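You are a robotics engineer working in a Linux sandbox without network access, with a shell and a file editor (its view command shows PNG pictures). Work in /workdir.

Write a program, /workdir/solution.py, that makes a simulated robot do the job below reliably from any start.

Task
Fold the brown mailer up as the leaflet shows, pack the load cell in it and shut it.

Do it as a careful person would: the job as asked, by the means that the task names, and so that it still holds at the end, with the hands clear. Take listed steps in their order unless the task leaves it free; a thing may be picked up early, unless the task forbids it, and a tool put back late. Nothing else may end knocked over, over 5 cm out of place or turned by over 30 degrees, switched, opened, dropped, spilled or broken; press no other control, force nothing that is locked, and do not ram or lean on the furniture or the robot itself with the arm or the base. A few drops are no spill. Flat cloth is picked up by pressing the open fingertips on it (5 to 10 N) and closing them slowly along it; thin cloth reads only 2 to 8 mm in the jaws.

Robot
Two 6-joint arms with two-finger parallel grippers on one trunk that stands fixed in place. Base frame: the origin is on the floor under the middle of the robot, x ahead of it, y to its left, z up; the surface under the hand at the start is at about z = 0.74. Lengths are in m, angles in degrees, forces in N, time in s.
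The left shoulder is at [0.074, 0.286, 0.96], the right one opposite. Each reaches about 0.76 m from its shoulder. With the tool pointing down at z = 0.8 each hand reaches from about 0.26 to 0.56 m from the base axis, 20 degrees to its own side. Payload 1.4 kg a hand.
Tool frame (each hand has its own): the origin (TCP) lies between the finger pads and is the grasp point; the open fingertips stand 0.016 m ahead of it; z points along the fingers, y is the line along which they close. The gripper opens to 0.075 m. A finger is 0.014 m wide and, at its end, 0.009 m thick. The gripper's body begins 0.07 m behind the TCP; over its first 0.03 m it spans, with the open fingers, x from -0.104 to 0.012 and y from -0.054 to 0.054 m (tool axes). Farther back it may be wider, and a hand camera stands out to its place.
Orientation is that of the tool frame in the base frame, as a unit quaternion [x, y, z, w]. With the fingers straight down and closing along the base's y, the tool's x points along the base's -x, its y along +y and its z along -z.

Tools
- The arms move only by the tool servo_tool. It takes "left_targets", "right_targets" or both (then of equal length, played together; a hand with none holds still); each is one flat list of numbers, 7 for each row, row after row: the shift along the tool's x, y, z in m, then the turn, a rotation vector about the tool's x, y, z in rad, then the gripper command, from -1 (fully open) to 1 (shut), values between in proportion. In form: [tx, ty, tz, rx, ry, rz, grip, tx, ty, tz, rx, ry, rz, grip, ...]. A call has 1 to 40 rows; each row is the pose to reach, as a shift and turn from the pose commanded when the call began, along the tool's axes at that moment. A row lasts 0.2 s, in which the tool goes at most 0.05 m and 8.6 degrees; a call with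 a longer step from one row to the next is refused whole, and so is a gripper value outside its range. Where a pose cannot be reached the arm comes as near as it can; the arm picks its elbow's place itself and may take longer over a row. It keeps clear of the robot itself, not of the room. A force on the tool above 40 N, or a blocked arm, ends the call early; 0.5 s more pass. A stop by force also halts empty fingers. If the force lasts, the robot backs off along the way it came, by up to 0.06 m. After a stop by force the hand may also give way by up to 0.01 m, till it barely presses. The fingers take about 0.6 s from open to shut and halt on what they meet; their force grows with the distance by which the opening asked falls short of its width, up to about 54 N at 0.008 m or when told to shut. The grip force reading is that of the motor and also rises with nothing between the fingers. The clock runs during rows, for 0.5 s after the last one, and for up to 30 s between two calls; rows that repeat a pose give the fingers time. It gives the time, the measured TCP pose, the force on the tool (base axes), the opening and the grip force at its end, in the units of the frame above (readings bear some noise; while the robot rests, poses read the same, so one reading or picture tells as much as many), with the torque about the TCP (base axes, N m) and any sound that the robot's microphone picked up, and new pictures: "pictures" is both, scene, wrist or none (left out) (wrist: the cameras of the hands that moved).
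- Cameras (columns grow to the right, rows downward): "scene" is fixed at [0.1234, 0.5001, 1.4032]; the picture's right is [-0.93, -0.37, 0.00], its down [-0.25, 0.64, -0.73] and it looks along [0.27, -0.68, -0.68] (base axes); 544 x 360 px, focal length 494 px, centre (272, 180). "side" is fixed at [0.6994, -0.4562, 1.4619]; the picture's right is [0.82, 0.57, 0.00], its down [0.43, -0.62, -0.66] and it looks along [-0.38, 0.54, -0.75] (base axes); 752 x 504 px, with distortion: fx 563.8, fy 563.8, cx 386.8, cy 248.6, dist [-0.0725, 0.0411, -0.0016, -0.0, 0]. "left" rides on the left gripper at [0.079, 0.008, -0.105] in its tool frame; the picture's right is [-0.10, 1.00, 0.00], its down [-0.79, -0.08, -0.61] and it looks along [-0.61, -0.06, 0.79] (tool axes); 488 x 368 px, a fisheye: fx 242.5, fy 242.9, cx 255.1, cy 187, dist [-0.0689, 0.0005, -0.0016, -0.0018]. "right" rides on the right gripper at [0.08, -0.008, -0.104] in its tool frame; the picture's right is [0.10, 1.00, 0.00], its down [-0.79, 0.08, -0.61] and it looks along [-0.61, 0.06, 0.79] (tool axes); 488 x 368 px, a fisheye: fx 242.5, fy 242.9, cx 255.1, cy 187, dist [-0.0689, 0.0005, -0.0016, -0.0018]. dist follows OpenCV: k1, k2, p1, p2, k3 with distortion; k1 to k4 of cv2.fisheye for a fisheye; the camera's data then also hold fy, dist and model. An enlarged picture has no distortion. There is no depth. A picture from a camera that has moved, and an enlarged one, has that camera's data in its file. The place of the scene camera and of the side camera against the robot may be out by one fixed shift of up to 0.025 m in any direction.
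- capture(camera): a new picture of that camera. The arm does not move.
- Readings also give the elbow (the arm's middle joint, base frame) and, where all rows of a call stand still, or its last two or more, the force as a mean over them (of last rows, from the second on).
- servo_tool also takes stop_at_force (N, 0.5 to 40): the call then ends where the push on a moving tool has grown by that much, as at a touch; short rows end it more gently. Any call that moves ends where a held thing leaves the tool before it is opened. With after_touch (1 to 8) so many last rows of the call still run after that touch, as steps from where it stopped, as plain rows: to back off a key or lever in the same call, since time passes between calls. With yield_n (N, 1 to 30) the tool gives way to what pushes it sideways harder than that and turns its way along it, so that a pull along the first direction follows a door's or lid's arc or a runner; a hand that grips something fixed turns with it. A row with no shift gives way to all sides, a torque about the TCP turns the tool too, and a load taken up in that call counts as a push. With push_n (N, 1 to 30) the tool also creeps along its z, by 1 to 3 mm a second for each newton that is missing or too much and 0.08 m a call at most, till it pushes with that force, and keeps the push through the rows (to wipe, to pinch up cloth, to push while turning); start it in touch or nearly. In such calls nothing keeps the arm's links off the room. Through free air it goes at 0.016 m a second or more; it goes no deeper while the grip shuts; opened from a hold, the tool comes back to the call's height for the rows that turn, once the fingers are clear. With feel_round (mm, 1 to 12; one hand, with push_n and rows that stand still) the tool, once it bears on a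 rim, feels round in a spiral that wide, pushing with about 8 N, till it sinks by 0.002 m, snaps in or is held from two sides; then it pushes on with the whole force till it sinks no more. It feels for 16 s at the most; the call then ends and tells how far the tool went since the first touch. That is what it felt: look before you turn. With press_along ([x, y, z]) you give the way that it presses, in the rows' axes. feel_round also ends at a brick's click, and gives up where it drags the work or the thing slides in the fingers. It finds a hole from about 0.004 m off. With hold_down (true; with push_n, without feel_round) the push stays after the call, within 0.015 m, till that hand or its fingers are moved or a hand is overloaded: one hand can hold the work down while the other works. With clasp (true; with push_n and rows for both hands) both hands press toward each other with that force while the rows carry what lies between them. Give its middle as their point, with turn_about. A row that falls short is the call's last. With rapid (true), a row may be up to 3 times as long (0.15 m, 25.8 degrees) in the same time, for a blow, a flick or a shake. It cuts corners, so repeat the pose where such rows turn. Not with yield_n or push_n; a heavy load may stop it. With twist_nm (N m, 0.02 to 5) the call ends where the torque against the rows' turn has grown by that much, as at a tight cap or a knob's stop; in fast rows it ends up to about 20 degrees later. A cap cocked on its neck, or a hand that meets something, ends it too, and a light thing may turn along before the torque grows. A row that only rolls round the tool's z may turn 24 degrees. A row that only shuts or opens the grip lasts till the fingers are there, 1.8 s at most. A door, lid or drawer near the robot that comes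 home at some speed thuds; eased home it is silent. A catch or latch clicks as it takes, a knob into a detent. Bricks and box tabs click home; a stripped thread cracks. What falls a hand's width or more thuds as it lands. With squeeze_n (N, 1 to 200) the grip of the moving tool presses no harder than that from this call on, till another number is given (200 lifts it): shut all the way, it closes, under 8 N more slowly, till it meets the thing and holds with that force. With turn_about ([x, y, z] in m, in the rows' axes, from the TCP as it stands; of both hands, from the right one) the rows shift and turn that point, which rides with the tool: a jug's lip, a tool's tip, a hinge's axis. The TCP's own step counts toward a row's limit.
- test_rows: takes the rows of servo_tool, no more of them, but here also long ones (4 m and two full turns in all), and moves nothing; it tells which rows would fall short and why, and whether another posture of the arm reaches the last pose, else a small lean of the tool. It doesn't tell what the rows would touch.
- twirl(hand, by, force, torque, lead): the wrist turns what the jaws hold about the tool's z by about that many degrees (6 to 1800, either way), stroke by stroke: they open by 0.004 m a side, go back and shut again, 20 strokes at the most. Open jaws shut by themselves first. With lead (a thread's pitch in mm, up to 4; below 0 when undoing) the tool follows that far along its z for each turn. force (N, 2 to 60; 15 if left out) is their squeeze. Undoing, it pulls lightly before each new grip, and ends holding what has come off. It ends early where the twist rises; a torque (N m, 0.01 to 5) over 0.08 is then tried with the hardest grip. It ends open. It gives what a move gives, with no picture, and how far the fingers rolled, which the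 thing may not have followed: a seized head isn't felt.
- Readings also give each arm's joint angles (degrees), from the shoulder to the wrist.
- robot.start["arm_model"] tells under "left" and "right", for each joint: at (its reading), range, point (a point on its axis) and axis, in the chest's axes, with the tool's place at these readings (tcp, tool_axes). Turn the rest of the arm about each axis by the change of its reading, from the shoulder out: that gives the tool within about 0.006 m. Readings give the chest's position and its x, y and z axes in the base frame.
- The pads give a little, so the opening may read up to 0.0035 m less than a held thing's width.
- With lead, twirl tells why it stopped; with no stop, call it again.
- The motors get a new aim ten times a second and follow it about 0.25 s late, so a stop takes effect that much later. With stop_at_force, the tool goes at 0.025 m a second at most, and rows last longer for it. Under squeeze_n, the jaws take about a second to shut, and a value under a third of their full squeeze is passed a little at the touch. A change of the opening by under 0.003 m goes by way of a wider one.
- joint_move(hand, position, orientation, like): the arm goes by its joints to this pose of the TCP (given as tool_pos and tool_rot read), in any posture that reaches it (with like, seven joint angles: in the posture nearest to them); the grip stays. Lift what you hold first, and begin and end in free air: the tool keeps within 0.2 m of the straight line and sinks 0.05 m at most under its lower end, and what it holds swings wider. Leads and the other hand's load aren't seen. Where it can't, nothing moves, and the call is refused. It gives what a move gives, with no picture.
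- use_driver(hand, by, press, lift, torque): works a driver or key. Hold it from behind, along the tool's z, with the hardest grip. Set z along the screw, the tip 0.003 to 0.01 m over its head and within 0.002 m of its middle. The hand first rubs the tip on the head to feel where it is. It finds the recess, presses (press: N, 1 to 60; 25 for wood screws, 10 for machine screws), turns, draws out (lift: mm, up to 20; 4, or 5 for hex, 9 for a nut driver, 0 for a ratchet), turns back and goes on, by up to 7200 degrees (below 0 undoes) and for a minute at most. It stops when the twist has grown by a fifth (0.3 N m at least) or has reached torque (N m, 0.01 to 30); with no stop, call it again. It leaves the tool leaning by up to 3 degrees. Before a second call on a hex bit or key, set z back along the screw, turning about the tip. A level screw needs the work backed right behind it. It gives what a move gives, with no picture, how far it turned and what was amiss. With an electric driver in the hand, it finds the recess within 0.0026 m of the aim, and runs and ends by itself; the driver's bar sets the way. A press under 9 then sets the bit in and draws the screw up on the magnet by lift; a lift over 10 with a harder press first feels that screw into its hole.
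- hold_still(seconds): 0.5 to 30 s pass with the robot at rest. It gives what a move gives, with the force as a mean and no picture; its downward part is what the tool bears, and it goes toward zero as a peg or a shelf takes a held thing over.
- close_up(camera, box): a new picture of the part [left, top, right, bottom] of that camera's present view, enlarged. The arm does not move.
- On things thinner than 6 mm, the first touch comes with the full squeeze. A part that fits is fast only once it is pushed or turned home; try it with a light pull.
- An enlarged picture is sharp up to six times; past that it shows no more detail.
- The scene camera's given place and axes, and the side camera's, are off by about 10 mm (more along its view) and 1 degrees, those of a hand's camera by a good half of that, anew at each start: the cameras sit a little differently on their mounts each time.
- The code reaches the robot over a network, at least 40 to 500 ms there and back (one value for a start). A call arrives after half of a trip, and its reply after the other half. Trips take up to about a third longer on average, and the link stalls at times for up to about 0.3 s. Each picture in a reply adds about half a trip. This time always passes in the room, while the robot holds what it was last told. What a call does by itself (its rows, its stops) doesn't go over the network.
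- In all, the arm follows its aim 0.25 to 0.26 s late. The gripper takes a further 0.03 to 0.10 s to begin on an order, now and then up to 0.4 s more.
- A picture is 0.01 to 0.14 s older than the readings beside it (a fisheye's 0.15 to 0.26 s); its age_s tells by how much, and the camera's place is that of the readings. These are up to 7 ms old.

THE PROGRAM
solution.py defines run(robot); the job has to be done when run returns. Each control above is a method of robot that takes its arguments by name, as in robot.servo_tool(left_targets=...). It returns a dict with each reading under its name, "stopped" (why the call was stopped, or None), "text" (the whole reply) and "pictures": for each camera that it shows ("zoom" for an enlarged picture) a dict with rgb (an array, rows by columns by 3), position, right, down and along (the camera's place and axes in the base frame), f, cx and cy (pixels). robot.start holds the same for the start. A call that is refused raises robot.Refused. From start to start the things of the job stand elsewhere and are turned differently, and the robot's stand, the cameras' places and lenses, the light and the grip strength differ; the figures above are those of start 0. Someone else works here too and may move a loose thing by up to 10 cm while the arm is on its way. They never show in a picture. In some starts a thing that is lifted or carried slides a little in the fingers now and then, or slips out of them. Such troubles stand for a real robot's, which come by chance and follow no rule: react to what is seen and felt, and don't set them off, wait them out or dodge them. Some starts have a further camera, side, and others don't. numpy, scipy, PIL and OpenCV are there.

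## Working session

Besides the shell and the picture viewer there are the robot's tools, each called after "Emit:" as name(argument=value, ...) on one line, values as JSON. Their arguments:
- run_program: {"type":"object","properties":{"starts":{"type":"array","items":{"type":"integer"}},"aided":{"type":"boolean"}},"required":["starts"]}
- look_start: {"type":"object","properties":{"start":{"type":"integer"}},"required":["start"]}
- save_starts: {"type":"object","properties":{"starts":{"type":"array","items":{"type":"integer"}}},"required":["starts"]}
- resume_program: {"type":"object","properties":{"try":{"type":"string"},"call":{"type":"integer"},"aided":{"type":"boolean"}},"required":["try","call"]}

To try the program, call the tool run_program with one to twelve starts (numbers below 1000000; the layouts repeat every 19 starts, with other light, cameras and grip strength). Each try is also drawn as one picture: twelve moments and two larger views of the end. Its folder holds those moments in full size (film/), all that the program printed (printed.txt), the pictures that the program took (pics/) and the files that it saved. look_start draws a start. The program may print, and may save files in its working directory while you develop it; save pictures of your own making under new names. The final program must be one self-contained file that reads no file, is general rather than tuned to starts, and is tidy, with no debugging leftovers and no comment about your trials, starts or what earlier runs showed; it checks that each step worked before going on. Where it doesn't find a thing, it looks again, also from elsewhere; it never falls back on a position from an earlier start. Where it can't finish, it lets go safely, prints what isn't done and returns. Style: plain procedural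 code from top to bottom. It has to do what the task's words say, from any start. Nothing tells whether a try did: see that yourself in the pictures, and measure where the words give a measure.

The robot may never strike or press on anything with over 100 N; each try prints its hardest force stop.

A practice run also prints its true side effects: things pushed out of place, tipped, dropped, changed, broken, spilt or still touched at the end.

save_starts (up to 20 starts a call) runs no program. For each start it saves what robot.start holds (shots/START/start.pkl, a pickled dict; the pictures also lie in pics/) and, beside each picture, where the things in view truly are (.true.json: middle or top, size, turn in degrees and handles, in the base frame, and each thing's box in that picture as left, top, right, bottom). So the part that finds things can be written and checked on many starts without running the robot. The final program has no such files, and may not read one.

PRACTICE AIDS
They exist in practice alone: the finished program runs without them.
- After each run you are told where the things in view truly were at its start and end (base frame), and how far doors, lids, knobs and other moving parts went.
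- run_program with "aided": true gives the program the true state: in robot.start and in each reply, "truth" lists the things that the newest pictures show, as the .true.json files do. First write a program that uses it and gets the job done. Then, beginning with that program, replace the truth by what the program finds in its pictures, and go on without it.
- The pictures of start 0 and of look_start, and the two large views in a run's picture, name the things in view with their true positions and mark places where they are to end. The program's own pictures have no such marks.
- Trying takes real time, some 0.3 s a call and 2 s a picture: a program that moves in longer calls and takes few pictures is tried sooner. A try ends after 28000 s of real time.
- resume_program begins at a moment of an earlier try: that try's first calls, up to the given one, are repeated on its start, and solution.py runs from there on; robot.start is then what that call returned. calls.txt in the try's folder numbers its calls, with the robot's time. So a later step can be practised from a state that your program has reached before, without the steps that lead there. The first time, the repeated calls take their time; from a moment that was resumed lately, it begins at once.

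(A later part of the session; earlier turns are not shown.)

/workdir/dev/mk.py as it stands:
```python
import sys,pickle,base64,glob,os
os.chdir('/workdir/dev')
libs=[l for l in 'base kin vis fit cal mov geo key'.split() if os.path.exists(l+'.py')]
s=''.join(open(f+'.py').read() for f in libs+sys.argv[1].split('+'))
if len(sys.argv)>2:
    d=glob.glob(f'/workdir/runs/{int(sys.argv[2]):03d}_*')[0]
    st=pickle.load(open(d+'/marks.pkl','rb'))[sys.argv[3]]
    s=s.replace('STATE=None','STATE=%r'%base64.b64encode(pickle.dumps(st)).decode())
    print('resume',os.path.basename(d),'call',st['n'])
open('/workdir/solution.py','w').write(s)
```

```bash
cd /workdir; ls; wc -l src/*.py; cat mk.py
```

```text
ang.py
b.sh
dev
dryall.sh
last.sh
lg.py
mk.py
pics
runs
sheet.py
shots
solution.py
src
src_073
start0
tools_rect.py
tr.sh
  114 src/harness.py
  292 src/p1.py
  255 src/p2.py
  449 src/p3.py
  842 src/p4.py
 1952 total
# mk.py [clean] [until=N] [from=RUN:STEP] [extra=file]
import sys,pickle,base64,glob
s=''.join(open(f'/workdir/src/p{i}.py').read() for i in (1,2,3,4));a=dict((x.split('=')+[1])[:2] for x in sys.argv[1:])
if 'clean' not in a:
    s+=open('/workdir/src/harness.py').read()
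    if 'until' in a: s=s.replace('UNTIL = None','UNTIL = '+a['until'])
    if 'trace' in a: s=s.replace('TRACE = []','TRACE = %r'%a['trace'].split(','))
    if 'once' in a: s=s.replace('TRIES = 3','TRIES = 1')
    if 'cam' in a: s=s.replace("CAM = 'scene'",'CAM = %r'%a['cam'])
    if 'from' in a:
        r,k=a['from'].split(':');d=glob.glob('/workdir/runs/%03d_start%s'%(int(r.split('.')[0]),(r.split('.')+['*'])[1]))[0];m=pickle.load(open(d+'/marks.pkl','rb'))[int(k)]
        s=s.replace('STATE = None','STATE = %r'%base64.b64encode(pickle.dumps(m)).decode());print('resume',d.split('/')[-1],'call',m[1])
    if 'extra' in a: s+=open(a['extra']).read()
compile(s,'solution.py','exec');open('/workdir/solution.py','w').write(s)
```

```bash
cd /workdir; cat src/p4.py
```

```text
# ---------------------------------------------------------------- making room

def outline_on_table(frame):
    places, _, owners = COARSE_RIM
    points = place_points(placed_panels(frame, S['angles']), places, owners)
    return points[points[:, 2] < TABLE + 70, :2]


def kept_clear(frame):
    """The nearest pose at which the mailer lies on the table, clear of the leaflet, the tape and the cell."""
    area, frame = S['area'], frame.copy()
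    for _ in range(40):
        outline = outline_on_table(frame)
        push = np.array([min(area['far'] - 15 - outline[:, 0].max(), 0),
                         max(area['tape'] - 20 - outline[:, 1].min(), 0)], float)
        push += [max(area['near'] + 70 - frame[0, 3], 0), min(area['left'] - 70 - frame[1, 3], 0)]
        push += unit(frame[:2, 3] - S['cell']) * max(55 - norm(outline - S['cell'], axis=1).min(), 0)
        if norm(push) < 1:
            break
        frame[:2, 3] += unit(push) * min(norm(push), 10)
    return frame


def bench():
    """Where the mailer is folded: within reach of both hands, with room for the right one beside it."""
    area = S['area']
    return on_table(415, max(area['tape'] + 260, 40), -89)


def cell_key(place, turn, gap, frame=FLOOR_PLAN):
    return key(place, turn, (0, 0, 2), gap, frame=frame)


def cell_turns(hand, end, headings):
    """The hand's turns for picking the cell up and for setting it down: alike in lean, so that it stays level."""
    start = np.r_[S['cell'], 23]

    def option(place, choices, by):
        turns = [lean(heading, heading, by) for heading in choices]
        rooms = [min(room_for(hand, [cell_key(place + up, turn, 75) for up in (0 * Z, 100 * Z)]), 15)
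                 for turn in turns]
        return max(rooms), turns[np.argmax(rooms)]

    around = towards_shoulder(hand, start) + np.array([0, 25, -25, 50, -50, 80, -80])
    plans = [(option(start, around, by), option(end, headings, by)) for by in (35, 25, 45, 15, 52, 5)]
    (_, pick), (_, drop) = max(plans, key=lambda plan: min(plan[0][0], plan[1][0]))
    return pick, drop


def pick_cell(hand, end, headings):
    """Grip the cell, after a last look from just above it; gives that key and the turn for setting it down."""
    for _ in range(4):
        pick, drop = cell_turns(hand, end, headings)
        k = cell_key([*S['cell'], 23], pick, 75)
        travel(hand, vary(k, 100 * Z), squeeze_n=200)
        move(hand, vary(k, 42 * Z), hold=2)
        if cell_seen_near(glance(hand), S['cell'], 14, least=0.35):
            k = cell_key([*S['cell'], 23], pick, 75)
            move(hand, vary(k, 35 * Z), k, step=12, hold=1)
            move(hand, vary(k, gap=0), hold=2, squeeze_n=30)
            if 46 < opening(hand) < 66:
                return vary(k, gap=0), drop
            move(hand, k, hold=2, squeeze_n=200)
        move(hand, vary(k, 100 * Z))
        look_for_cell(hand)
    raise Trouble('the load cell was missed')


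def carry_cell(hand, route, headings):
    """Take the cell along these places of its foot; at the last one, the hand leans to one of the headings."""
    route = np.array(route) + 23 * Z
    k, drop = pick_cell(hand, route[-1], headings)
    down, swing = cell_key(route[-1], drop, 0), spin_of(drop @ k['turn'].T)
    crossing = [vary(k, u * (route[0] - k['place']) + (1 - u) * 20 * Z, turn=spin(u * swing) @ k['turn'])
                for u in np.linspace(0, 1, 6)]
    for keys in (crossing, [vary(down, place=place) for place in route[1:-1]] + [vary(down, 12 * Z)], [down]):
        move(hand, *keys, step=20 if keys is crossing else 14, hold=1)
        S['cell'] = apply(tool_pose(hand), down['point'])[:2]
        if opening(hand) < 46:
            raise Trouble('the load cell slipped out')
    down = vary(down, gap=min(opening(hand) + 12, 75))
    move(hand, down, hold=1, squeeze_n=200)
    move(hand, backed(down, 30, 25), backed(down, 40, 70), step=15)


def set_cell_aside():
    """Stand the cell in the far corner by the tape, unless it is out of the way already."""
    park('left')
    look_for_cell('right')
    area, (x, y) = S['area'], S['cell']
    corner = np.array([min(area['far'] - 70, 600), area['tape']])
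    if x < corner[0] - 25 or y > corner[1] + 25:
        outline = outline_on_table(S['mailer'])
        spots = [corner + shift for shift in ((0, 0), (0, -20), (-20, -20), (0, -40), (-30, -40))]
        spot = max(spots, key=lambda spot: min(norm(outline - spot, axis=1).min(), 45))
        carry_cell('right', [(*spot, 20), (*spot, 0)], towards_shoulder('right', spot) + np.array([0, 25, -25]))
        look_for_cell('right')
    park('right')


# ---------------------------------------------------------------- the front wall

def heel_key(x, y, camera, by, gap, push, span=None):
    """The rear finger on the card at (x, y), and the hand rolled back about it."""
    turn = lean(camera, 90, by)
    point = (0, np.sign(turn[1, 1]) * ((span or gap) / 2 + 7.5), END[2])
    return key((x, y, CARD), turn, point, gap, push)


def lever_plan(frame):
    """The hand, its place along the front wall and its camera's side with most room to lever the wall up."""
    def room(hand, x, camera):
        keys = [heel_key(x, y, camera, by, 62, -20 * Z) for y, by in ((-30, -3), (-44, 30), (-12, 26))]
        return room_for(hand, [vary(k, frame=frame) for k in keys + [eased(keys[0], 70 * Z)]])

    return max((min(room(*plan), 30), plan) for plan in product(HANDS, (22, -22), (0, 180)))


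def slide_within_reach():
    """Drag the flat blank with the closed fingertips towards a place where its front wall can be worked."""
    frames = [kept_clear(pose([x, y, 0]) @ S['mailer']) for x in range(-140, 141, 20) for y in range(-120, 121, 40)]
    goal = max(frames, key=lambda frame: lever_plan(frame)[0] - norm(frame[:3, 3] - S['mailer'][:3, 3]) / 25)
    way = S['mailer'][:3, :3].T @ (goal[:3, 3] - S['mailer'][:3, 3])
    way *= min(1.4, 130 / max(norm(way), 1))

    def stroke(hand, camera, by):
        home = towards_shoulder(hand, S['mailer'][:3, 3]) - planar(S['mailer'])[2]
        turn = lean(home + camera, home, by)
        k = key((0, 35, CARD), turn, tip(turn, -Z))
        return [vary(k, 70 * Z), k, vary(k, way)]

    hand, camera, by = max(product(HANDS, (0, 60, -60, 100, -100), (10, -10, 25)),
                           key=lambda plan: min(room_for(plan[0], stroke(*plan)), 25))
    above, start, end = stroke(hand, camera, by)
    park(OTHER[hand])
    travel(hand, above)
    move(hand, vary(start, 8 * Z))
    move(hand, start, vary(start, push=-5 * Z), step=8, hold=1)
    push = 2 * unit(way) - 5 * Z
    move(hand, vary(start, push=push), vary(end, push=push), step=15, hold=1)
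    here = vary(end, place=fingertips(hand, end['point']) * [1, 1, 0] + CARD * Z)
    move(hand, here, vary(here, 70 * Z), step=20)
    S['mailer'] = S['mailer'] @ pose(0.7 * way)
    look(hand, 25)


def wedge_edge(hand, x, camera, gaps):
    """Squeeze the flat front wall's edge against a finger on its crease, and roll back to lift it."""
    turn = lean(camera, 90, -3.2)
    inwards = np.sign(turn[1, 1])
    k = key((x, -48, 1.9), turn, (0, 19 * inwards, END[2]), 62)
    travel(hand, vary(k, 60 * Z))
    move(hand, vary(k, 8 * Z), hold=1)
    move(hand, k, vary(k, push=-22 * Z), step=8, hold=1)
    move(hand, vary(k, push=-22 * Z, gap=gaps[0]), hold=1, squeeze_n=20)
    edge = fingertips(hand, (0, -inwards * opening(hand) / 2, END[2]))[1]
    keys = [heel_key(x, edge + max(gap, 42) + 7.5, camera, by, gap, (0, 1, by / 9 - 22), max(gap, 42))
            for by, gap in zip((0, 4, 9, 15, 22, 28, 34, 40), gaps[1:] + gaps[-1:] * 4)]
    keys = keys[:5] + [k for k in keys[5:] if leeway(hand, k) > 3]
    move(hand, *keys, hold=1)
    k = vary(keys[-1], push=-4 * Z, gap=opening(hand) + 12)
    move(hand, k, eased(k, (0, -4, 10)), squeeze_n=200)
    move(hand, eased(k, (0, -4, 40), turn=lean(camera, 90, 20)), eased(k, (0, 10, 70), turn=lean(camera, 90, 8)))
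    expect(12, front=15)


def lever_wall(hand, x, camera):
    """With one finger on the base and the other behind the raised edge, roll back and close."""
    def edge(angle):
        return on_panel('front', 0, -92.4, {'front': angle})[0]

    now = S['angles']['front']
    heel, height = edge(now)[1] + 75.5, edge(now)[2] - CARD
    keys = [heel_key(x, heel, camera, 0, 74, -16 * Z)]
    for angle in np.arange(now, 113, 6):
        _, y, z = edge(angle) - [0, heel, CARD]
        by = azimuth([-y, z]) - np.degrees(np.arcsin(height / np.hypot(y, z)))
        k = heel_key(x, heel, camera, by, np.sqrt(y * y + z * z - height ** 2) - 9.5, -16 * Z)
        if by > 42 or by > 15 and leeway(hand, k) < 3:
            break
        keys.append(k)
        bent, rolled = angle, by
    travel(hand, eased(keys[0], 75 * Z))
    move(hand, eased(keys[0], 45 * Z), hold=1)
    move(hand, eased(keys[0], 7 * Z), step=12)
    move(hand, eased(keys[0]), keys[0], step=8)
    move(hand, *keys[1:], turn=2.5, hold=2, squeeze_n=20)
    k = heel_key(x, heel, camera, rolled, 74, -4 * Z)
    move(hand, vary(keys[-1], push=-6 * Z), k, eased(k, 4 * Z), squeeze_n=200)
    move(hand, eased(k, (0, -4, 35), turn=lean(camera, 90, rolled / 2)), eased(k, 80 * Z, turn=lean(camera, 90, 0)))
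    expect(14, front=0.5 * bent)


def raise_front_wall():
    """Lever the front wall up until it stays steep enough to be pinched from above."""
    wedges = [(50, 47, 44, 41, 39), (46, 46, 42, 39, 39), (44, 44, 44, 40, 40)]
    looker, wanted = None, 8
    for _ in range(18):
        if looker and S['angles']['front'] > 42:
            return
        room, (hand, x, camera) = lever_plan(S['mailer'])
        if room < wanted and looker:
            slide_within_reach()
            looker, wanted = 'either', max(wanted - 2, 0)
        elif looker != hand:
            park(OTHER[hand])
            look(hand)
            looker = hand
        elif S['angles']['front'] < 8:
            wedge_edge(hand, x, camera, wedges[0])
            wedges.append(wedges.pop(0))
            look(hand)
        else:
            lever_wall(hand, x, camera)
            look(hand)
    raise Trouble('the front wall does not come up')


# ---------------------------------------------------------------- holding the mailer by its front wall

def wall_key(grasp, angle, gap=0, force=0, facing=None):
    """Fingers astride the front wall at (x, y) of the blank, tilted along it; facing turns the hand alone."""
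    x, y, tilt, side = grasp
    frame = panel_frames({'front': angle if facing is None else facing})['front']
    along, across = frame[:3, :3] @ rz(90 + tilt)[:, 0], side * frame[:3, 2]
    return key(on_panel('front', x, y, {'front': angle}, -CARD / 2)[0],
               np.stack([np.cross(across, along), across, along], 1), END, gap, -force * Z)


def grip_wall(hand, grasp, facing):
    now = S['angles']['front']
    k = wall_key(grasp, now, 30 + 0.5 * max(facing - now - 15, 0), facing=facing)
    travel(hand, backed(k, 50, 50))
    move(hand, backed(k, 30, 10), hold=1)
    move(hand, k, step=8, hold=1)
    pinch_shut(hand, k, 'front wall')


def carry_plan(goal):
    """The hand and grasp that take the mailer farthest towards the goal, and the keys of that way."""
    start, now = planar(S['mailer']), S['angles']['front']
    change = planar(goal) - start
    short = wrap(change[2])
    grasps = [(x, -66, 0, side) for x in (22, -22) for side in (1, -1)]
    grasps += [(s * x, y, s * tilt, -s) for x, y, tilt in ((28, -72, 25), (31, -80, 45)) for s in (1, -1)]
    best = (-np.inf, None)
    for turn in [short] + [short - 360 * np.sign(short)] * int(abs(short) > 140):
        frames = [kept_clear(on_table(*start + u * np.r_[change[:2], turn])) for u in np.linspace(0, 1, 13)]
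        for hand, grasp in product(HANDS, grasps):
            facings = [a for a in now + np.array([10, 20, 30, 40]) if room_for(
                hand, [backed(wall_key(grasp, now, 40, facing=a), *off) for off in ((0, 0), (50, 50))]) > 8]
            keys = []
            for frame in frames if facings else []:
                options = (vary(wall_key(grasp, a, force=1), frame=frame) for a in (88, 78, 98, 68, 108))
                k = next((k for k in options if room_for(hand, [k, backed(k, 60)]) > 8), None)
                if k is None:
                    break
                keys.append(k)
            if keys:
                left = (13 - len(keys)) / 12
                score = -(abs(turn) + norm(change[:2])) * left - 0.1 * (abs(grasp[2]) + facings[0] + abs(turn))
                if score > best[0]:
                    best = (score, (hand, grasp, facings[0], keys))
    if best[1] is None:
        raise Trouble('no hand reaches the front wall')
    return best[1]


def carry_to(goal):
    """Slide the mailer to this pose by its front wall, taking a new grip where a wrist runs out of turn."""
    looker, goal = None, kept_clear(goal)
    for _ in range(8):
        error = planar(goal) - planar(S['mailer'])
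        if norm(error[:2]) < 22 and abs(wrap(error[2])) < 7:
            return
        hand, grasp, facing, keys = carry_plan(goal)
        if hand != looker:
            park(OTHER[hand])
            look(hand)
            looker = hand
            continue
        rest = S['angles']['front']
        grip_wall(hand, grasp, facing)
        move(hand, wall_key(grasp, facing, force=2), *keys, step=20, turn=6, hold=1)
        S['mailer'] = keys[-1]['frame']
        options = (wall_key(grasp, a) for a in rest + np.array([5, 15, 25]))
        k = next((k for k in options if room_for(hand, [k, backed(k, 60)]) > 8), eased(keys[-1]))
        move(hand, k, turn=5)
        k = vary(k, -5 * Y, gap=44)
        move(hand, k, step=2, squeeze_n=200)
        move(hand, backed(k, 60))
        expect(8, front=max(rest, 53))
        look(hand, 14)
    raise Trouble('the mailer does not come to its place')


def side_grasp(hand, y=-80):
    return 31 * SIDE[hand], y, 48 * SIDE[hand], -SIDE[hand]


def let_go(hand):
    if hand in S['holds']:
        k = eased(S['holds'].pop(hand))
        move(hand, k, hold=1)
        k = vary(k, gap=22)
        move(hand, k, squeeze_n=200)
        move(hand, backed(k, 25), backed(k, 50, 40), backed(k, 70, 90))
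        if not S['holds'] and S['angles']['outerL'] < 70:
            expect(12, front=62)


def hold_front(hand, y=-80):
    """Have this hand, leaning to its own side, hold the front wall upright; the other one lets go of it."""
    if hand not in S['holds']:
        if not S['holds']:
            park(OTHER[hand])
        look(hand)
        grasp = side_grasp(hand, y)
        grip_wall(hand, grasp, min(max(S['angles']['front'] + 6, 65), 90))
        let_go(OTHER[hand])
        S['holds'][hand] = wall_key(grasp, 90, force=3)
        if S['clicked'] and S['angles']['front'] < 80:
            move(hand, wall_key(grasp, 102, force=3), step=8, turn=4, hold=3)
        move(hand, S['holds'][hand], step=8, turn=4, hold=2)
        expect(4, front=90)


# ---------------------------------------------------------------- the back wall
< truncated lines 329-487 >
...'the right side wall does not come up')


def side_key(hand, outwards, gap, x, force=0, y=1, z=14, forwards=38):
    """Fingers astride the side wall, the outer one at x."""
    s, turn = SIDE[hand], side_turn(hand, outwards, forwards)
    return key((s * x, y, z), turn, (0, s * np.sign(turn[0, 1]) * gap / 2, END[2]), gap, -force * Z)


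def gather_side(hand):
    """With the outer finger, bring up a side wall that has been rolled over before and has sprung back."""
    s, name, turn = SIDE[hand], 'outer' + TAG[hand], side_turn(hand, 40, 30)

    def at(angle, off=0):
        place, _ = on_panel(name, s * np.interp(angle, [30, 90], [112, 92]), -6, {name: angle}, off)
        return key(place, turn, (0, s * np.sign(turn[0, 1]) * 36, END[2]), 72)

    now = max(S['angles'][name], 30)
    travel(hand, vary(at(now, 8), (s * 45, 0, 90)))
    move(hand, vary(at(now, 8), (s * 35, 0, 5)), at(now, 8), hold=1)
    move(hand, *[at(angle) for angle in np.linspace(now, 90, 4)], step=8, hold=1)


def doubt_side(hand):
    """From here on, a side wall that is let go may be found in any of its states."""
    expect(6, **side_state(hand, 50, 52, 65))
    suspect(side_state(hand, 0, 0, 0), side_state(hand, 45, 3, 2), side_state(hand, 90, 82, 98))


def tuck_side(hand):
    """Roll the inner wall over the ears and down into the tray, between the fingers."""
    if S['angles']['inner' + TAG[hand]] > 30:
        gather_side(hand)
        keys = roll_keys(hand)[7:]
    else:
        keys = lift_side(hand)[4:]
    move(hand, *keys, step=8, hold=1)
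    move(hand, side_key(hand, 28, 46, 76, 2, -3, 13, 32), side_key(hand, 15, 42, 76, 2, -1, 13, 35),
         side_key(hand, 5, 38, 76, 1), step=8, turn=4, hold=2)


def seat_tab(hand):
    """Squeeze the inner wall against the outer one, and rock them inwards till the tab clicks into the base."""
    s = SIDE[hand]
    move(hand, side_key(hand, 0, 13, 76, z=16), step=4, hold=1)
    move(hand, side_key(hand, 0, 0, 69.7, z=16), hold=1, squeeze_n=10)
    if not 6 < opening(hand) < 16:
        raise Trouble(f'the {hand} inner wall did not come down')
    place = fingertips(hand) * [0, 1, 1] + s * 69.7 * X

    def rocked(by, force):
        return key(place, side_turn(hand, -by, 38), END, 0, -force * Z)

    for by, force in ((0, 5), (7, 5), (10, 5), (13, 5), (16, 5), (0, 8), (8, 8), (12, 8), (16, 8)):
        if not S['clicked']:
            move(hand, rocked(by, force), step=10, turn=2, hold=2, squeeze_n=12)
    move(hand, rocked(0, 3), turn=3, hold=2)


def leave_side(hand):
    k = side_key(hand, 0, 26, 82.7) if S['clicked'] else side_key(hand, 20, 60, 95)
    move(hand, k, step=8, hold=1, squeeze_n=200)
    move(hand, vary(k, (0, -10, 50)), step=15)
    move(hand, vary(k, (SIDE[hand] * 40, -30, 110)))


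def side_is_locked(hand):
    return S['angles']['outer' + TAG[hand]] > 75 and S['angles']['inner' + TAG[hand]] > 85


def close_side(hand):
    hold_front(OTHER[hand], -80 if hand == 'left' else -83)
    look(hand)
    for _ in range(3):
        if side_is_locked(hand):
            return
        S['clicked'] = False
        try:
            tuck_side(hand)
            seat_tab(hand)
            leave_side(hand)
        finally:
            doubt_side(hand)
        expect(8, back=S['angles']['back'])
        look(hand, 5)
    if not side_is_locked(hand):
        raise Trouble(f'the {hand} inner wall did not lock')


# ---------------------------------------------------------------- packing

def cell_is_packed():
    view = look('right')
    return cell_seen_near(view, apply(S['mailer'], 4 * Y)[:2], 40, CARD)


def pack_cell():
    """Stand the cell in the middle of the tray."""
    let_go('left')
    park('left')
    if not cell_is_packed():
        look_for_cell('right')
        route = apply(S['mailer'], [(165, -10, 20), (135, -10, 68), (0, -2, 68), (0, 4, 55), (0, 4, CARD)])
        carry_cell('right', route - TABLE * Z, planar(S['mailer'])[2] + np.array([-90, -75, -60, -45, -30]))
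        if not cell_is_packed():
            raise Trouble('the load cell is not in the tray')


# ---------------------------------------------------------------- the lid

def crease(name, angles, along):
    """A point on a lid panel's crease, the way the unbent panel points from it, and the way it folds."""
    frame = panel_frames({**angles, name: 0})[name]
    _, point, axis, _ = PANELS[name]
    return apply(frame, point + along * abs(axis)), frame[:3, :3] @ np.cross(Z, axis), frame[:3, 2]


def wing_turn(hand, angles):
    """Fingers pointing in at a wing and closing across the lid, the hand raised a little along the lid."""
    _, out, fold = crease('wing' + TAG[hand], angles, 0)
    up, tilt = np.cross(out, fold), 38 if hand == 'left' else 16
    up *= np.sign(up[2])
    along, down = -out * cos(tilt) - up * sin(tilt), out * sin(tilt) - up * cos(tilt)
    return np.stack([down, np.cross(along, down), along], 1)


def curl_key(name, angles, along, turn, radius, angle, gap, force=0, off=0):
    """The leading finger behind a wing or the flap that is bent this far."""
    point, out, fold = crease(name, angles, along)
    way = cos(angle) * fold - sin(angle) * out
    place = point + radius * (cos(angle) * out + sin(angle) * fold) - (CARD / 2 + off) * way
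    return key(place, turn, tip(turn, way, gap, fold), gap, force * way)


def clamp_key(hand, angles, gap, depth=30, off=0):
    """Fingers astride the lid and its doubled wing, the rear one that far behind the lid."""
    turn = wing_turn(hand, angles)
    point, out, fold = crease('wing' + TAG[hand], angles, 134)
    return key(point - depth * out - (CARD / 2 + off) * fold, turn,
               (0, -np.sign(turn[:, 1] @ fold) * gap / 2, END[2]), gap)


def fold_wing(hand, squeeze):
    """Curl a wing right over and squeeze it flat on the lid; gives the key at which it is held so."""
    s, name, angles = SIDE[hand], 'wing' + TAG[hand], dict(S['angles'])
    turn = wing_turn(hand, angles)
    start = curl_key(name, angles, 136, turn, 30, 0, 0, off=12)
    travel(hand, vary(start, (s * 55, 0, 50)))
    move(hand, vary(start, (s * 30, 0, 5)), hold=1)
    move(hand, start, *[curl_key(name, angles, 136, turn, 30, *stage) for stage in (
        (10, 0, 1), (30, 10, 2.5), (50, 30, 3), (70, 44, 3), (90, 44, 3), (110, 42, 3), (130, 38, 3))],
        step=8, hold=1)
    move(hand, vary(clamp_key(hand, angles, 20), push=-2 * s * X), step=8, hold=1)
    k = clamp_key(hand, angles, 0, 15, -CARD)
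    move(hand, clamp_key(hand, angles, 12, 15), k, step=6, hold=2, squeeze_n=squeeze)
    expect(3, **{name: 170})
    if not 3 < opening(hand) < 9:
        expect(40, **{name: 50})
        raise Trouble(f'the {hand} wing did not fold')
    return k


def leave_wing(hand, k):
    fold = k['turn'][:, 1] * np.sign(-k['turn'][1, 1])
    k = eased(k, (26 - 4 - CARD) * fold, gap=52)
    move(hand, k, hold=1, squeeze_n=200)
    move(hand, vary(k, SIDE[hand] * 70 * X), step=12)
    move(hand, vary(k, (SIDE[hand] * 100, 0, 50)))
    expect(30, **{'wing' + TAG[hand]: 97})


def flap_turn(forwards):
    return rx(forwards) @ lean(180, 180, 30)


def flap_key(angles, angle, gap=0):
    """The left hand's fingers astride the tuck flap, close to its crease."""
    turn = rx(angles['back'] + angles['lid'] + angle - 90) @ lean(180, 180, 38)
    return key(on_panel('flap', -5, 187.6, {**angles, 'flap': angle}, -CARD / 2)[0], turn, END, gap)


def vee_key(angles, forwards, radius, force):
    """The front finger on the bent flap and the rear one on the lid, so that the flap cannot spring back."""
    turn, bend = flap_turn(forwards), angles['flap']
    point, out, fold = crease('flap', angles, -5)
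    way = cos(bend) * fold - sin(bend) * out
    side, rear, front = np.sign(turn[:, 1] @ fold), tip(turn, fold) * X, tip(turn, way) * X
    place = point + radius * (cos(bend) * out + sin(bend) * fold) - CARD / 2 * way + turn @ (rear - front)
    gap = (place - point + CARD / 2 * fold) @ fold / abs(turn[:, 1] @ fold)
    return key(place - side * gap * turn[:, 1], turn, rear + [0, -side * gap / 2, END[2]], gap, force * fold)


def fold_wings():
    """Fold both wings while the other hand steadies the lid; the right hand stays on its wing."""
    park('right')
    look('left')
    point, out, _ = crease('wingL', S['angles'], 130)
    steady = key(point - 18 * out, wing_turn('left', S['angles']), END, 36)
    travel('left', vary(steady, (-100, 0, 60)))
    move('left', vary(steady, (-70, 0, 10)), hold=1)
    move('left', steady, step=10, hold=1)
    pinch_shut('left', steady, 'lid')
    move('left', vary(steady, gap=0, push=-5 * Z))
    look('right', 5)
    clamp = fold_wing('right', 50)
    move('left', vary(steady, gap=0), hold=1)
    move('left', steady, squeeze_n=200)
    move('left', vary(steady, (-85, 0, 10)), vary(steady, (-110, 0, 60)), step=15)
    move('right', vary(clamp, push=np.array([0, 1, -7])))
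    look('left', 5)
    leave_wing('left', fold_wing('left', 15))
    look('left', 5)
    if S['angles']['wingL'] < 75:
        raise Trouble('the left wing does not stay in')
    return clamp


def fold_flap(clamp):
    """Break the flap's crease with the wrist, curl it over, and keep it so between the left hand's fingers."""
    angles = dict(S['angles'])
    now = max(angles['flap'], 0)
    if now < 15:
        k = flap_key(angles, now, 36)
        travel('left', vary(k, (-110, 0, 25)))
        move('left', vary(k, (-70, 0, 12)), hold=1)
        move('left', k, step=10, hold=1)
        pinch_shut('left', k, 'tuck flap', 50)
        move('left', *[flap_key(angles, angle) for angle in (30, 45, 60, 75)], turn=4, hold=3)
        move('left', flap_key(angles, 55), flap_key(angles, 40), turn=5, hold=1)
        k = flap_key(angles, 40, 36)
        move('left', k, squeeze_n=200)
        move('left', backed(k, 50), backed(k, 50, 20), step=15)
        expect(14, flap=25)
        look('left', 5)
        angles, now = dict(S['angles']), S['angles']['flap']
        if now < 10:
            raise Trouble('the tuck flap did not bend')

    def curled(angle, gap, force, forwards, off=0):
        return curl_key('flap', angles, -5, flap_turn(forwards), 34, angle, gap, force, off)

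    start = curled(now, 0, 0, 20, 12)
    travel('left', vary(start, 45 * Z))
    move('left', start, step=15, hold=1)
    for stage in ((now + 8, 10, 3, 20), (55, 30, 5.5, 15), (70, 44, 6, 10), (90, 44, 6, 8), (105, 42, 6, 5)):
        if stage[0] > now:
            k = curled(*stage)
            move_both({'left': k, 'right': vary(clamp, push=np.array([0, -0.6 * k['push'][1], -7]))},
                      step=10, hold=1)
    move_both({'left': vee_key({**angles, 'flap': 108}, 0, 26, 0), 'right': vary(clamp, push=-7 * Z)},
              step=8, turn=4, hold=2, squeeze_n=30)
    expect(30, flap=60)


def shut_lid():
    """Fold the wings and the flap, swing the lid down so that they enter the tray, and press it home."""
    clamp = fold_wings()
    fold_flap(clamp)
    move('right', eased(clamp), hold=1)
    leave_wing('right', clamp)
    park('right')
    back = S['angles']['back']
    for rise, lid, flap, forwards, radius, force in (
            (0, 20, 112, 0, 26, 2), (0.2, 35, 113, 0, 26, 2.5), (0.6, 48, 112, 5, 26, 3), (1, 60, 107, 15, 22, 3.5),
            (1, 70, 103, 15, 20, 3.5)):
        angles = {'back': back + rise * (90 - back), 'lid': lid, 'flap': flap}
        move('left', vee_key(angles, forwards, radius, force), step=8, turn=4, hold=1)

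    def pressed(lid, forwards, gap, force):
        return touch('lid', -5, 152, {'back': 90, 'lid': lid}, flap_turn(forwards), 0, force, gap, Y)

    move('left', pressed(72, 5, 50, 3.5), pressed(72, 0, 60, 3.5), step=8, turn=4, hold=1, squeeze_n=200)
    move('left', pressed(82, 0, 60, 4), pressed(90, 0, 60, 5), pressed(90, 0, 60, 10), step=6, hold=3)
    k = pressed(90, 0, 60, 0)
    move('left', k, vary(k, 15 * Z), vary(k, (-30, 0, 70)), step=10)
    expect(8, front=82, back=88, wingL=95, wingR=95, flap=88)
    expect(25, lid=92)
    look('left')
    if S['angles']['back'] + S['angles']['lid'] < 172:
        raise Trouble('the lid does not stay shut')


def square_front():
    """With one finger holding the lid down, draw the front wall upright with the other."""
    turn = flap_turn(12)

    def astride(gap, push):
        return key((-28, 2, 48.5), turn, tip(turn, -Z) * X + [0, np.sign(turn[1, 1]) * gap / 2, END[2]], gap, push)

    look('left')
    k = astride(72, (0, 0, 0))
    travel('left', vary(k, 70 * Z))
    move('left', vary(k, 25 * Z), hold=1)
    move('left', k, astride(72, (0, 0, -8)), step=8, hold=1)
    for gap in (56, 50, 46, 42):
        move('left', astride(gap, (0, 2, -8)), hold=1, squeeze_n=14)
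    wait(5)
    move('left', astride(66, (0, 0, -6)), hold=1, squeeze_n=200)
    k = astride(66, (0, 0, 0))
    move('left', k, vary(k, 15 * Z), vary(k, (-30, 0, 70)), step=10)
    expect(8, front=88, back=90, lid=92)
    look('left')
    if S['angles']['front'] < 83 or S['angles']['back'] + S['angles']['lid'] < 174:
        raise Trouble('the box is not square and shut')


# ---------------------------------------------------------------- the job

STEPS = (
    ('find the blank', survey),
    ('calibrate the arms', calibrate),
    ('set the load cell aside', set_cell_aside),
    ('raise the front wall', raise_front_wall),
    ('raise the back wall', raise_back_wall),
    ('turn the mailer to face the robot', lambda: carry_to(bench())),
    ('fold the left ears in', lambda: fold_ears('left')),
    ('fold the right ears in', lambda: fold_ears('right')),
    ('raise the right side wall', raise_right_side),
    ('roll the left side wall over', lambda: close_side('left')),
    ('roll the right side wall over', lambda: close_side('right')),
    ('pack the load cell', pack_cell),
    ('shut the lid', shut_lid),
    ('square the front wall', square_front))


def begin(robot):
    pictures = robot.start['pictures']
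    S.clear()
    S.update(robot=robot, reply=robot.start, clicked=False, holds={})
    S.update(mailer=None, angles=dict.fromkeys(PANELS, 0), unsure={}, maybe=())
    S['aim'] = {hand: reading(hand) for hand in HANDS}
    S['gap'] = {hand: opening(hand) for hand in HANDS}
    S['offsets'] = {hand: np.zeros(6) for hand in HANDS}
    S['gains'] = {hand: white_balance(pictures[hand]) for hand in HANDS}
    S['mounts'] = S['stated mounts'] = {hand: inv(reading(hand)) @ stated_camera(pictures[hand]) for hand in HANDS}


def attempt(name, step):
    for _ in range(3):
        try:
            step()
            return True
        except Trouble as trouble:
            print(f'Trying to {name}: {trouble}.')
            stand_back()
    return False


def run(robot):
    begin(robot)
    for index, (name, step) in enumerate(STEPS):
        if not attempt(name, step):
            print('Not done: ' + '; '.join(name for name, _ in STEPS[index:]) + '.')
            return
    stand_back()
    print('The mailer is folded, packed and shut.')
```

```bash
cd /workdir; sed -n 326,492p src/p4.py
```

```text
# ---------------------------------------------------------------- the back wall

def behind_lid(radius, angle):
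    return key((0, 44 + radius * cos(angle), radius * sin(angle)), lean(180, 90, 62), (0, -7.5, END[2]))


def get_under_lid():
    """Tip the blank up by its front wall, and put the left fingers under the lid's end."""
    under, grasp, rest = lean(180, 90, 50), (-22, -66, 0, 1), S['angles']['front']
    travel('left', key((0, 262, 90), under))
    move('left', key((0, 262, 12), under))
    grip_wall('right', grasp, rest + 8)
    move('right', wall_key(grasp, rest), vary(wall_key(grasp, 30), 18 * Z), turn=4, hold=2)
    move('left', key((0, 192, 14), under), step=20)
    k = wall_key(grasp, rest - 5)
    move('right', k, step=8, turn=4, hold=1)
    move('right', vary(k, gap=30), squeeze_n=200)
    move('right', backed(vary(k, gap=30), 45, 20))


def crease_back_wall():
    """While the right hand pins the base, swing the lid over and press the wall well beyond upright."""
    turn, start = lean(180, -90, 40), S['angles']['back']
    press = key((0, -22, CARD), turn, tip(turn, -Z), 0, -20 * Z)
    if start < 15:
        get_under_lid()
    else:
        travel('left', behind_lid(215, start - 8))
        move('left', behind_lid(190, start - 12), behind_lid(149, start - 12))
    travel('right', eased(press, (0, -10, 90)))
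    move('right', eased(press, 25 * Z), hold=1)
    move('right', eased(press), press, step=8, hold=1)
    swing = [behind_lid(150.5 - angle / 8, angle) for angle in (12, 25, 40, 55, 70, 85, 100, 112) if angle > start - 12]
    down = [behind_lid(*spot) for spot in ((139, 100), (140, 85), (138, 70), (120, 66), (90, 63), (60, 58), (42, 54))]
    over = [touch('back', 0, 86, {'back': angle}, lean(180, 90, by), force=force) for angle, by, force in
            ((70, 60, 2), (85, 55, 3), (100, 50, 3.5), (110, 45, 4), (120, 40, 4), (128, 35, 4))]
    flat = [vary(touch('back', 0, 86, {'back': angle}, lean(180, 90, by)), push=np.array([0, -forward, -7]))
            for angle, by, forward in ((128, 35, 1), (140, 30, 1), (152, 25, 0.5), (163, 20, 0))]
    move('left', *swing, step=15, hold=1)
    move('left', *down, *over, flat[0], step=15, hold=1)
    move('right', eased(press), backed(press, 110), vary(backed(press, 110), -80 * Y), step=20)
    move('left', *flat[1:], step=6, hold=1)
    wait(10)
    move('left', *[eased(k) for k in (over + flat)[::-1]], backed(over[0], 110), step=15)
    park('left')
    expect(10, front=S['angles']['front'], lid=2)
    expect(28, back=85)


def raise_back_wall():
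    for _ in range(4):
        if S['angles']['back'] < 45:
            carry_to(on_table(415, np.clip(S['area']['tape'] + 140, 0, 60), 5))
            park('left')
            look('right')
        crease_back_wall()
        look('right')
        if S['angles']['back'] > 84:
            return
    raise Trouble('the back wall does not stay up')


# ---------------------------------------------------------------- ears and side walls

def side_lean(hand, camera, towards, by):
    """As lean, with the azimuths meant for the right hand and mirrored for the left."""
    return lean(camera, towards, by) if SIDE[hand] > 0 else lean(180 - camera, 180 - towards, by)


def fold_ear(hand, wall):
    s, name = SIDE[hand], wall + 'ear' + TAG[hand]

    def at(angle, off=0, force=0):
        if wall == 'front':
            y, turn = -63, side_lean(hand, -20, -10, 46)
        else:
            y, turn = 68, side_lean(hand, np.interp(angle, [0, 50], [-75, -90]),
                                    np.interp(angle, [10, 60], [0, -60]), 45)
        return touch(name, s * 99, y, {**S['angles'], name: angle}, turn, off, force)

    start = at(0, 12 if wall == 'front' else 18)
    keys = [at(angle, force=1.5) for angle in np.linspace(10, 155, 9)]
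    travel(hand, vary(start, (s * 50, 0, 80)))
    move(hand, vary(start, (s * 30, 0, 8)), start)
    move(hand, *keys, step=12, hold=6)
    move(hand, *[eased(k) for k in keys[:2:-2]], eased(keys[3], (s * 40, 0, 40)), eased(keys[3], (s * 50, 0, 80)))
    expect(34, **{name: 82})


def fold_ears(hand):
    hold_front(OTHER[hand])
    look(hand)
    for _ in range(3):
        walls = [wall for wall in ('back', 'front') if S['angles'][wall + 'ear' + TAG[hand]] < 60]
        if not walls:
            return
        for wall in walls:
            fold_ear(hand, wall)
        look(hand, 5)
    raise Trouble(f'the {hand} ears do not stay in')


def side_turn(hand, outwards, forwards):
    """Fingers closing across the side wall, the hand leant outwards and to the front."""
    return rx(forwards) @ ry(SIDE[hand] * outwards) @ lean(-90, 0, 0)


def side_names(hand):
    return [name + TAG[hand] for name in ('outer', 'top', 'inner')]


def roll_keys(hand):
    """The inner finger takes the side flap up and over; the outer one comes to lie behind the outer wall."""
    s, keys = SIDE[hand], []
    for *bends, outwards, gap, force in (
            (15, 3, 2, 55, 0, 1), (35, 5, 3, 55, 0, 1), (55, 6, 4, 50, 0, 1), (75, 8, 5, 45, 0, 1),
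            (90, 12, 8, 40, 10, 2), (90, 35, 10, 40, 30, 3), (90, 60, 10, 40, 45, 3),
            (90, 85, 10, 40, None, 3), (90, 100, 12, 38, None, 4)):
        angles, turn = dict(zip(side_names(hand), bends)), side_turn(hand, outwards, 30 * min(1, bends[0] / 75))
        place, way = on_panel('inner' + TAG[hand], s * 162, -6, angles)
        if gap is None:
            gap = (74.6 - s * place[0]) / cos(outwards) - abs(tip(turn, way, 0, -s * X)[1])
        keys.append(key(place, turn, tip(turn, way, gap, -s * X), gap, force * way))
    return keys


def side_state(hand, *bends):
    return dict(zip(side_names(hand), bends))


def lift_side(hand):
    """Bring the side flap upright; to get under a flat one, the holding hand tips the mailer."""
    s, other, keys = SIDE[hand], OTHER[hand], roll_keys(hand)
    held, turn, outer = S['holds'][other], keys[0]['turn'], S['angles']['outer' + TAG[hand]]
    if outer < 20:
        k = key((s * 207, -8, 7), turn, tip(turn, -Z))
        travel(hand, vary(k, (s * 10, 0, 90)))
        move(hand, k)
        pivot, tilt = -s * 73.2 * X, ry(-s * 12)
        move(other, eased(held), eased(held, frame=held['frame'] @ pose(pivot - tilt @ pivot + 4 * Z, tilt)), hold=2)
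        move(hand, vary(k, (-s * 44, 0, 2)), hold=1)
        move_both({other: held, hand: keys[0]}, step=10, turn=4)
    else:
        k = touch('inner' + TAG[hand], s * 162, -6, S['angles'], keys[1]['turn'], 14)
        travel(hand, vary(k, (s * 40, 0, 90)))
        move(hand, vary(k, (s * 40, 0, 10)), k)
    move(hand, *keys[1 + (outer > 30) + (outer > 55):4], step=15, hold=1)
    return keys


def raise_right_side():
    hold_front('left')
    look('right')
    keys = lift_side('right')
    move('right', keys[4], hold=2)
    move('right', eased(keys[3]), eased(keys[2]), backed(keys[2], 40), backed(keys[2], 40, 70))
    expect(18, outerR=42)
    look('right', 5)
    if S['angles']['outerR'] < 22:
        raise Trouble('the right side wall does not come up')


def side_key(hand, outwards, gap, x, force=0, y=1, z=14, forwards=38):
    """Fingers astride the side wall, the outer one at x."""
    s, turn = SIDE[hand], side_turn(hand, outwards, forwards)
```

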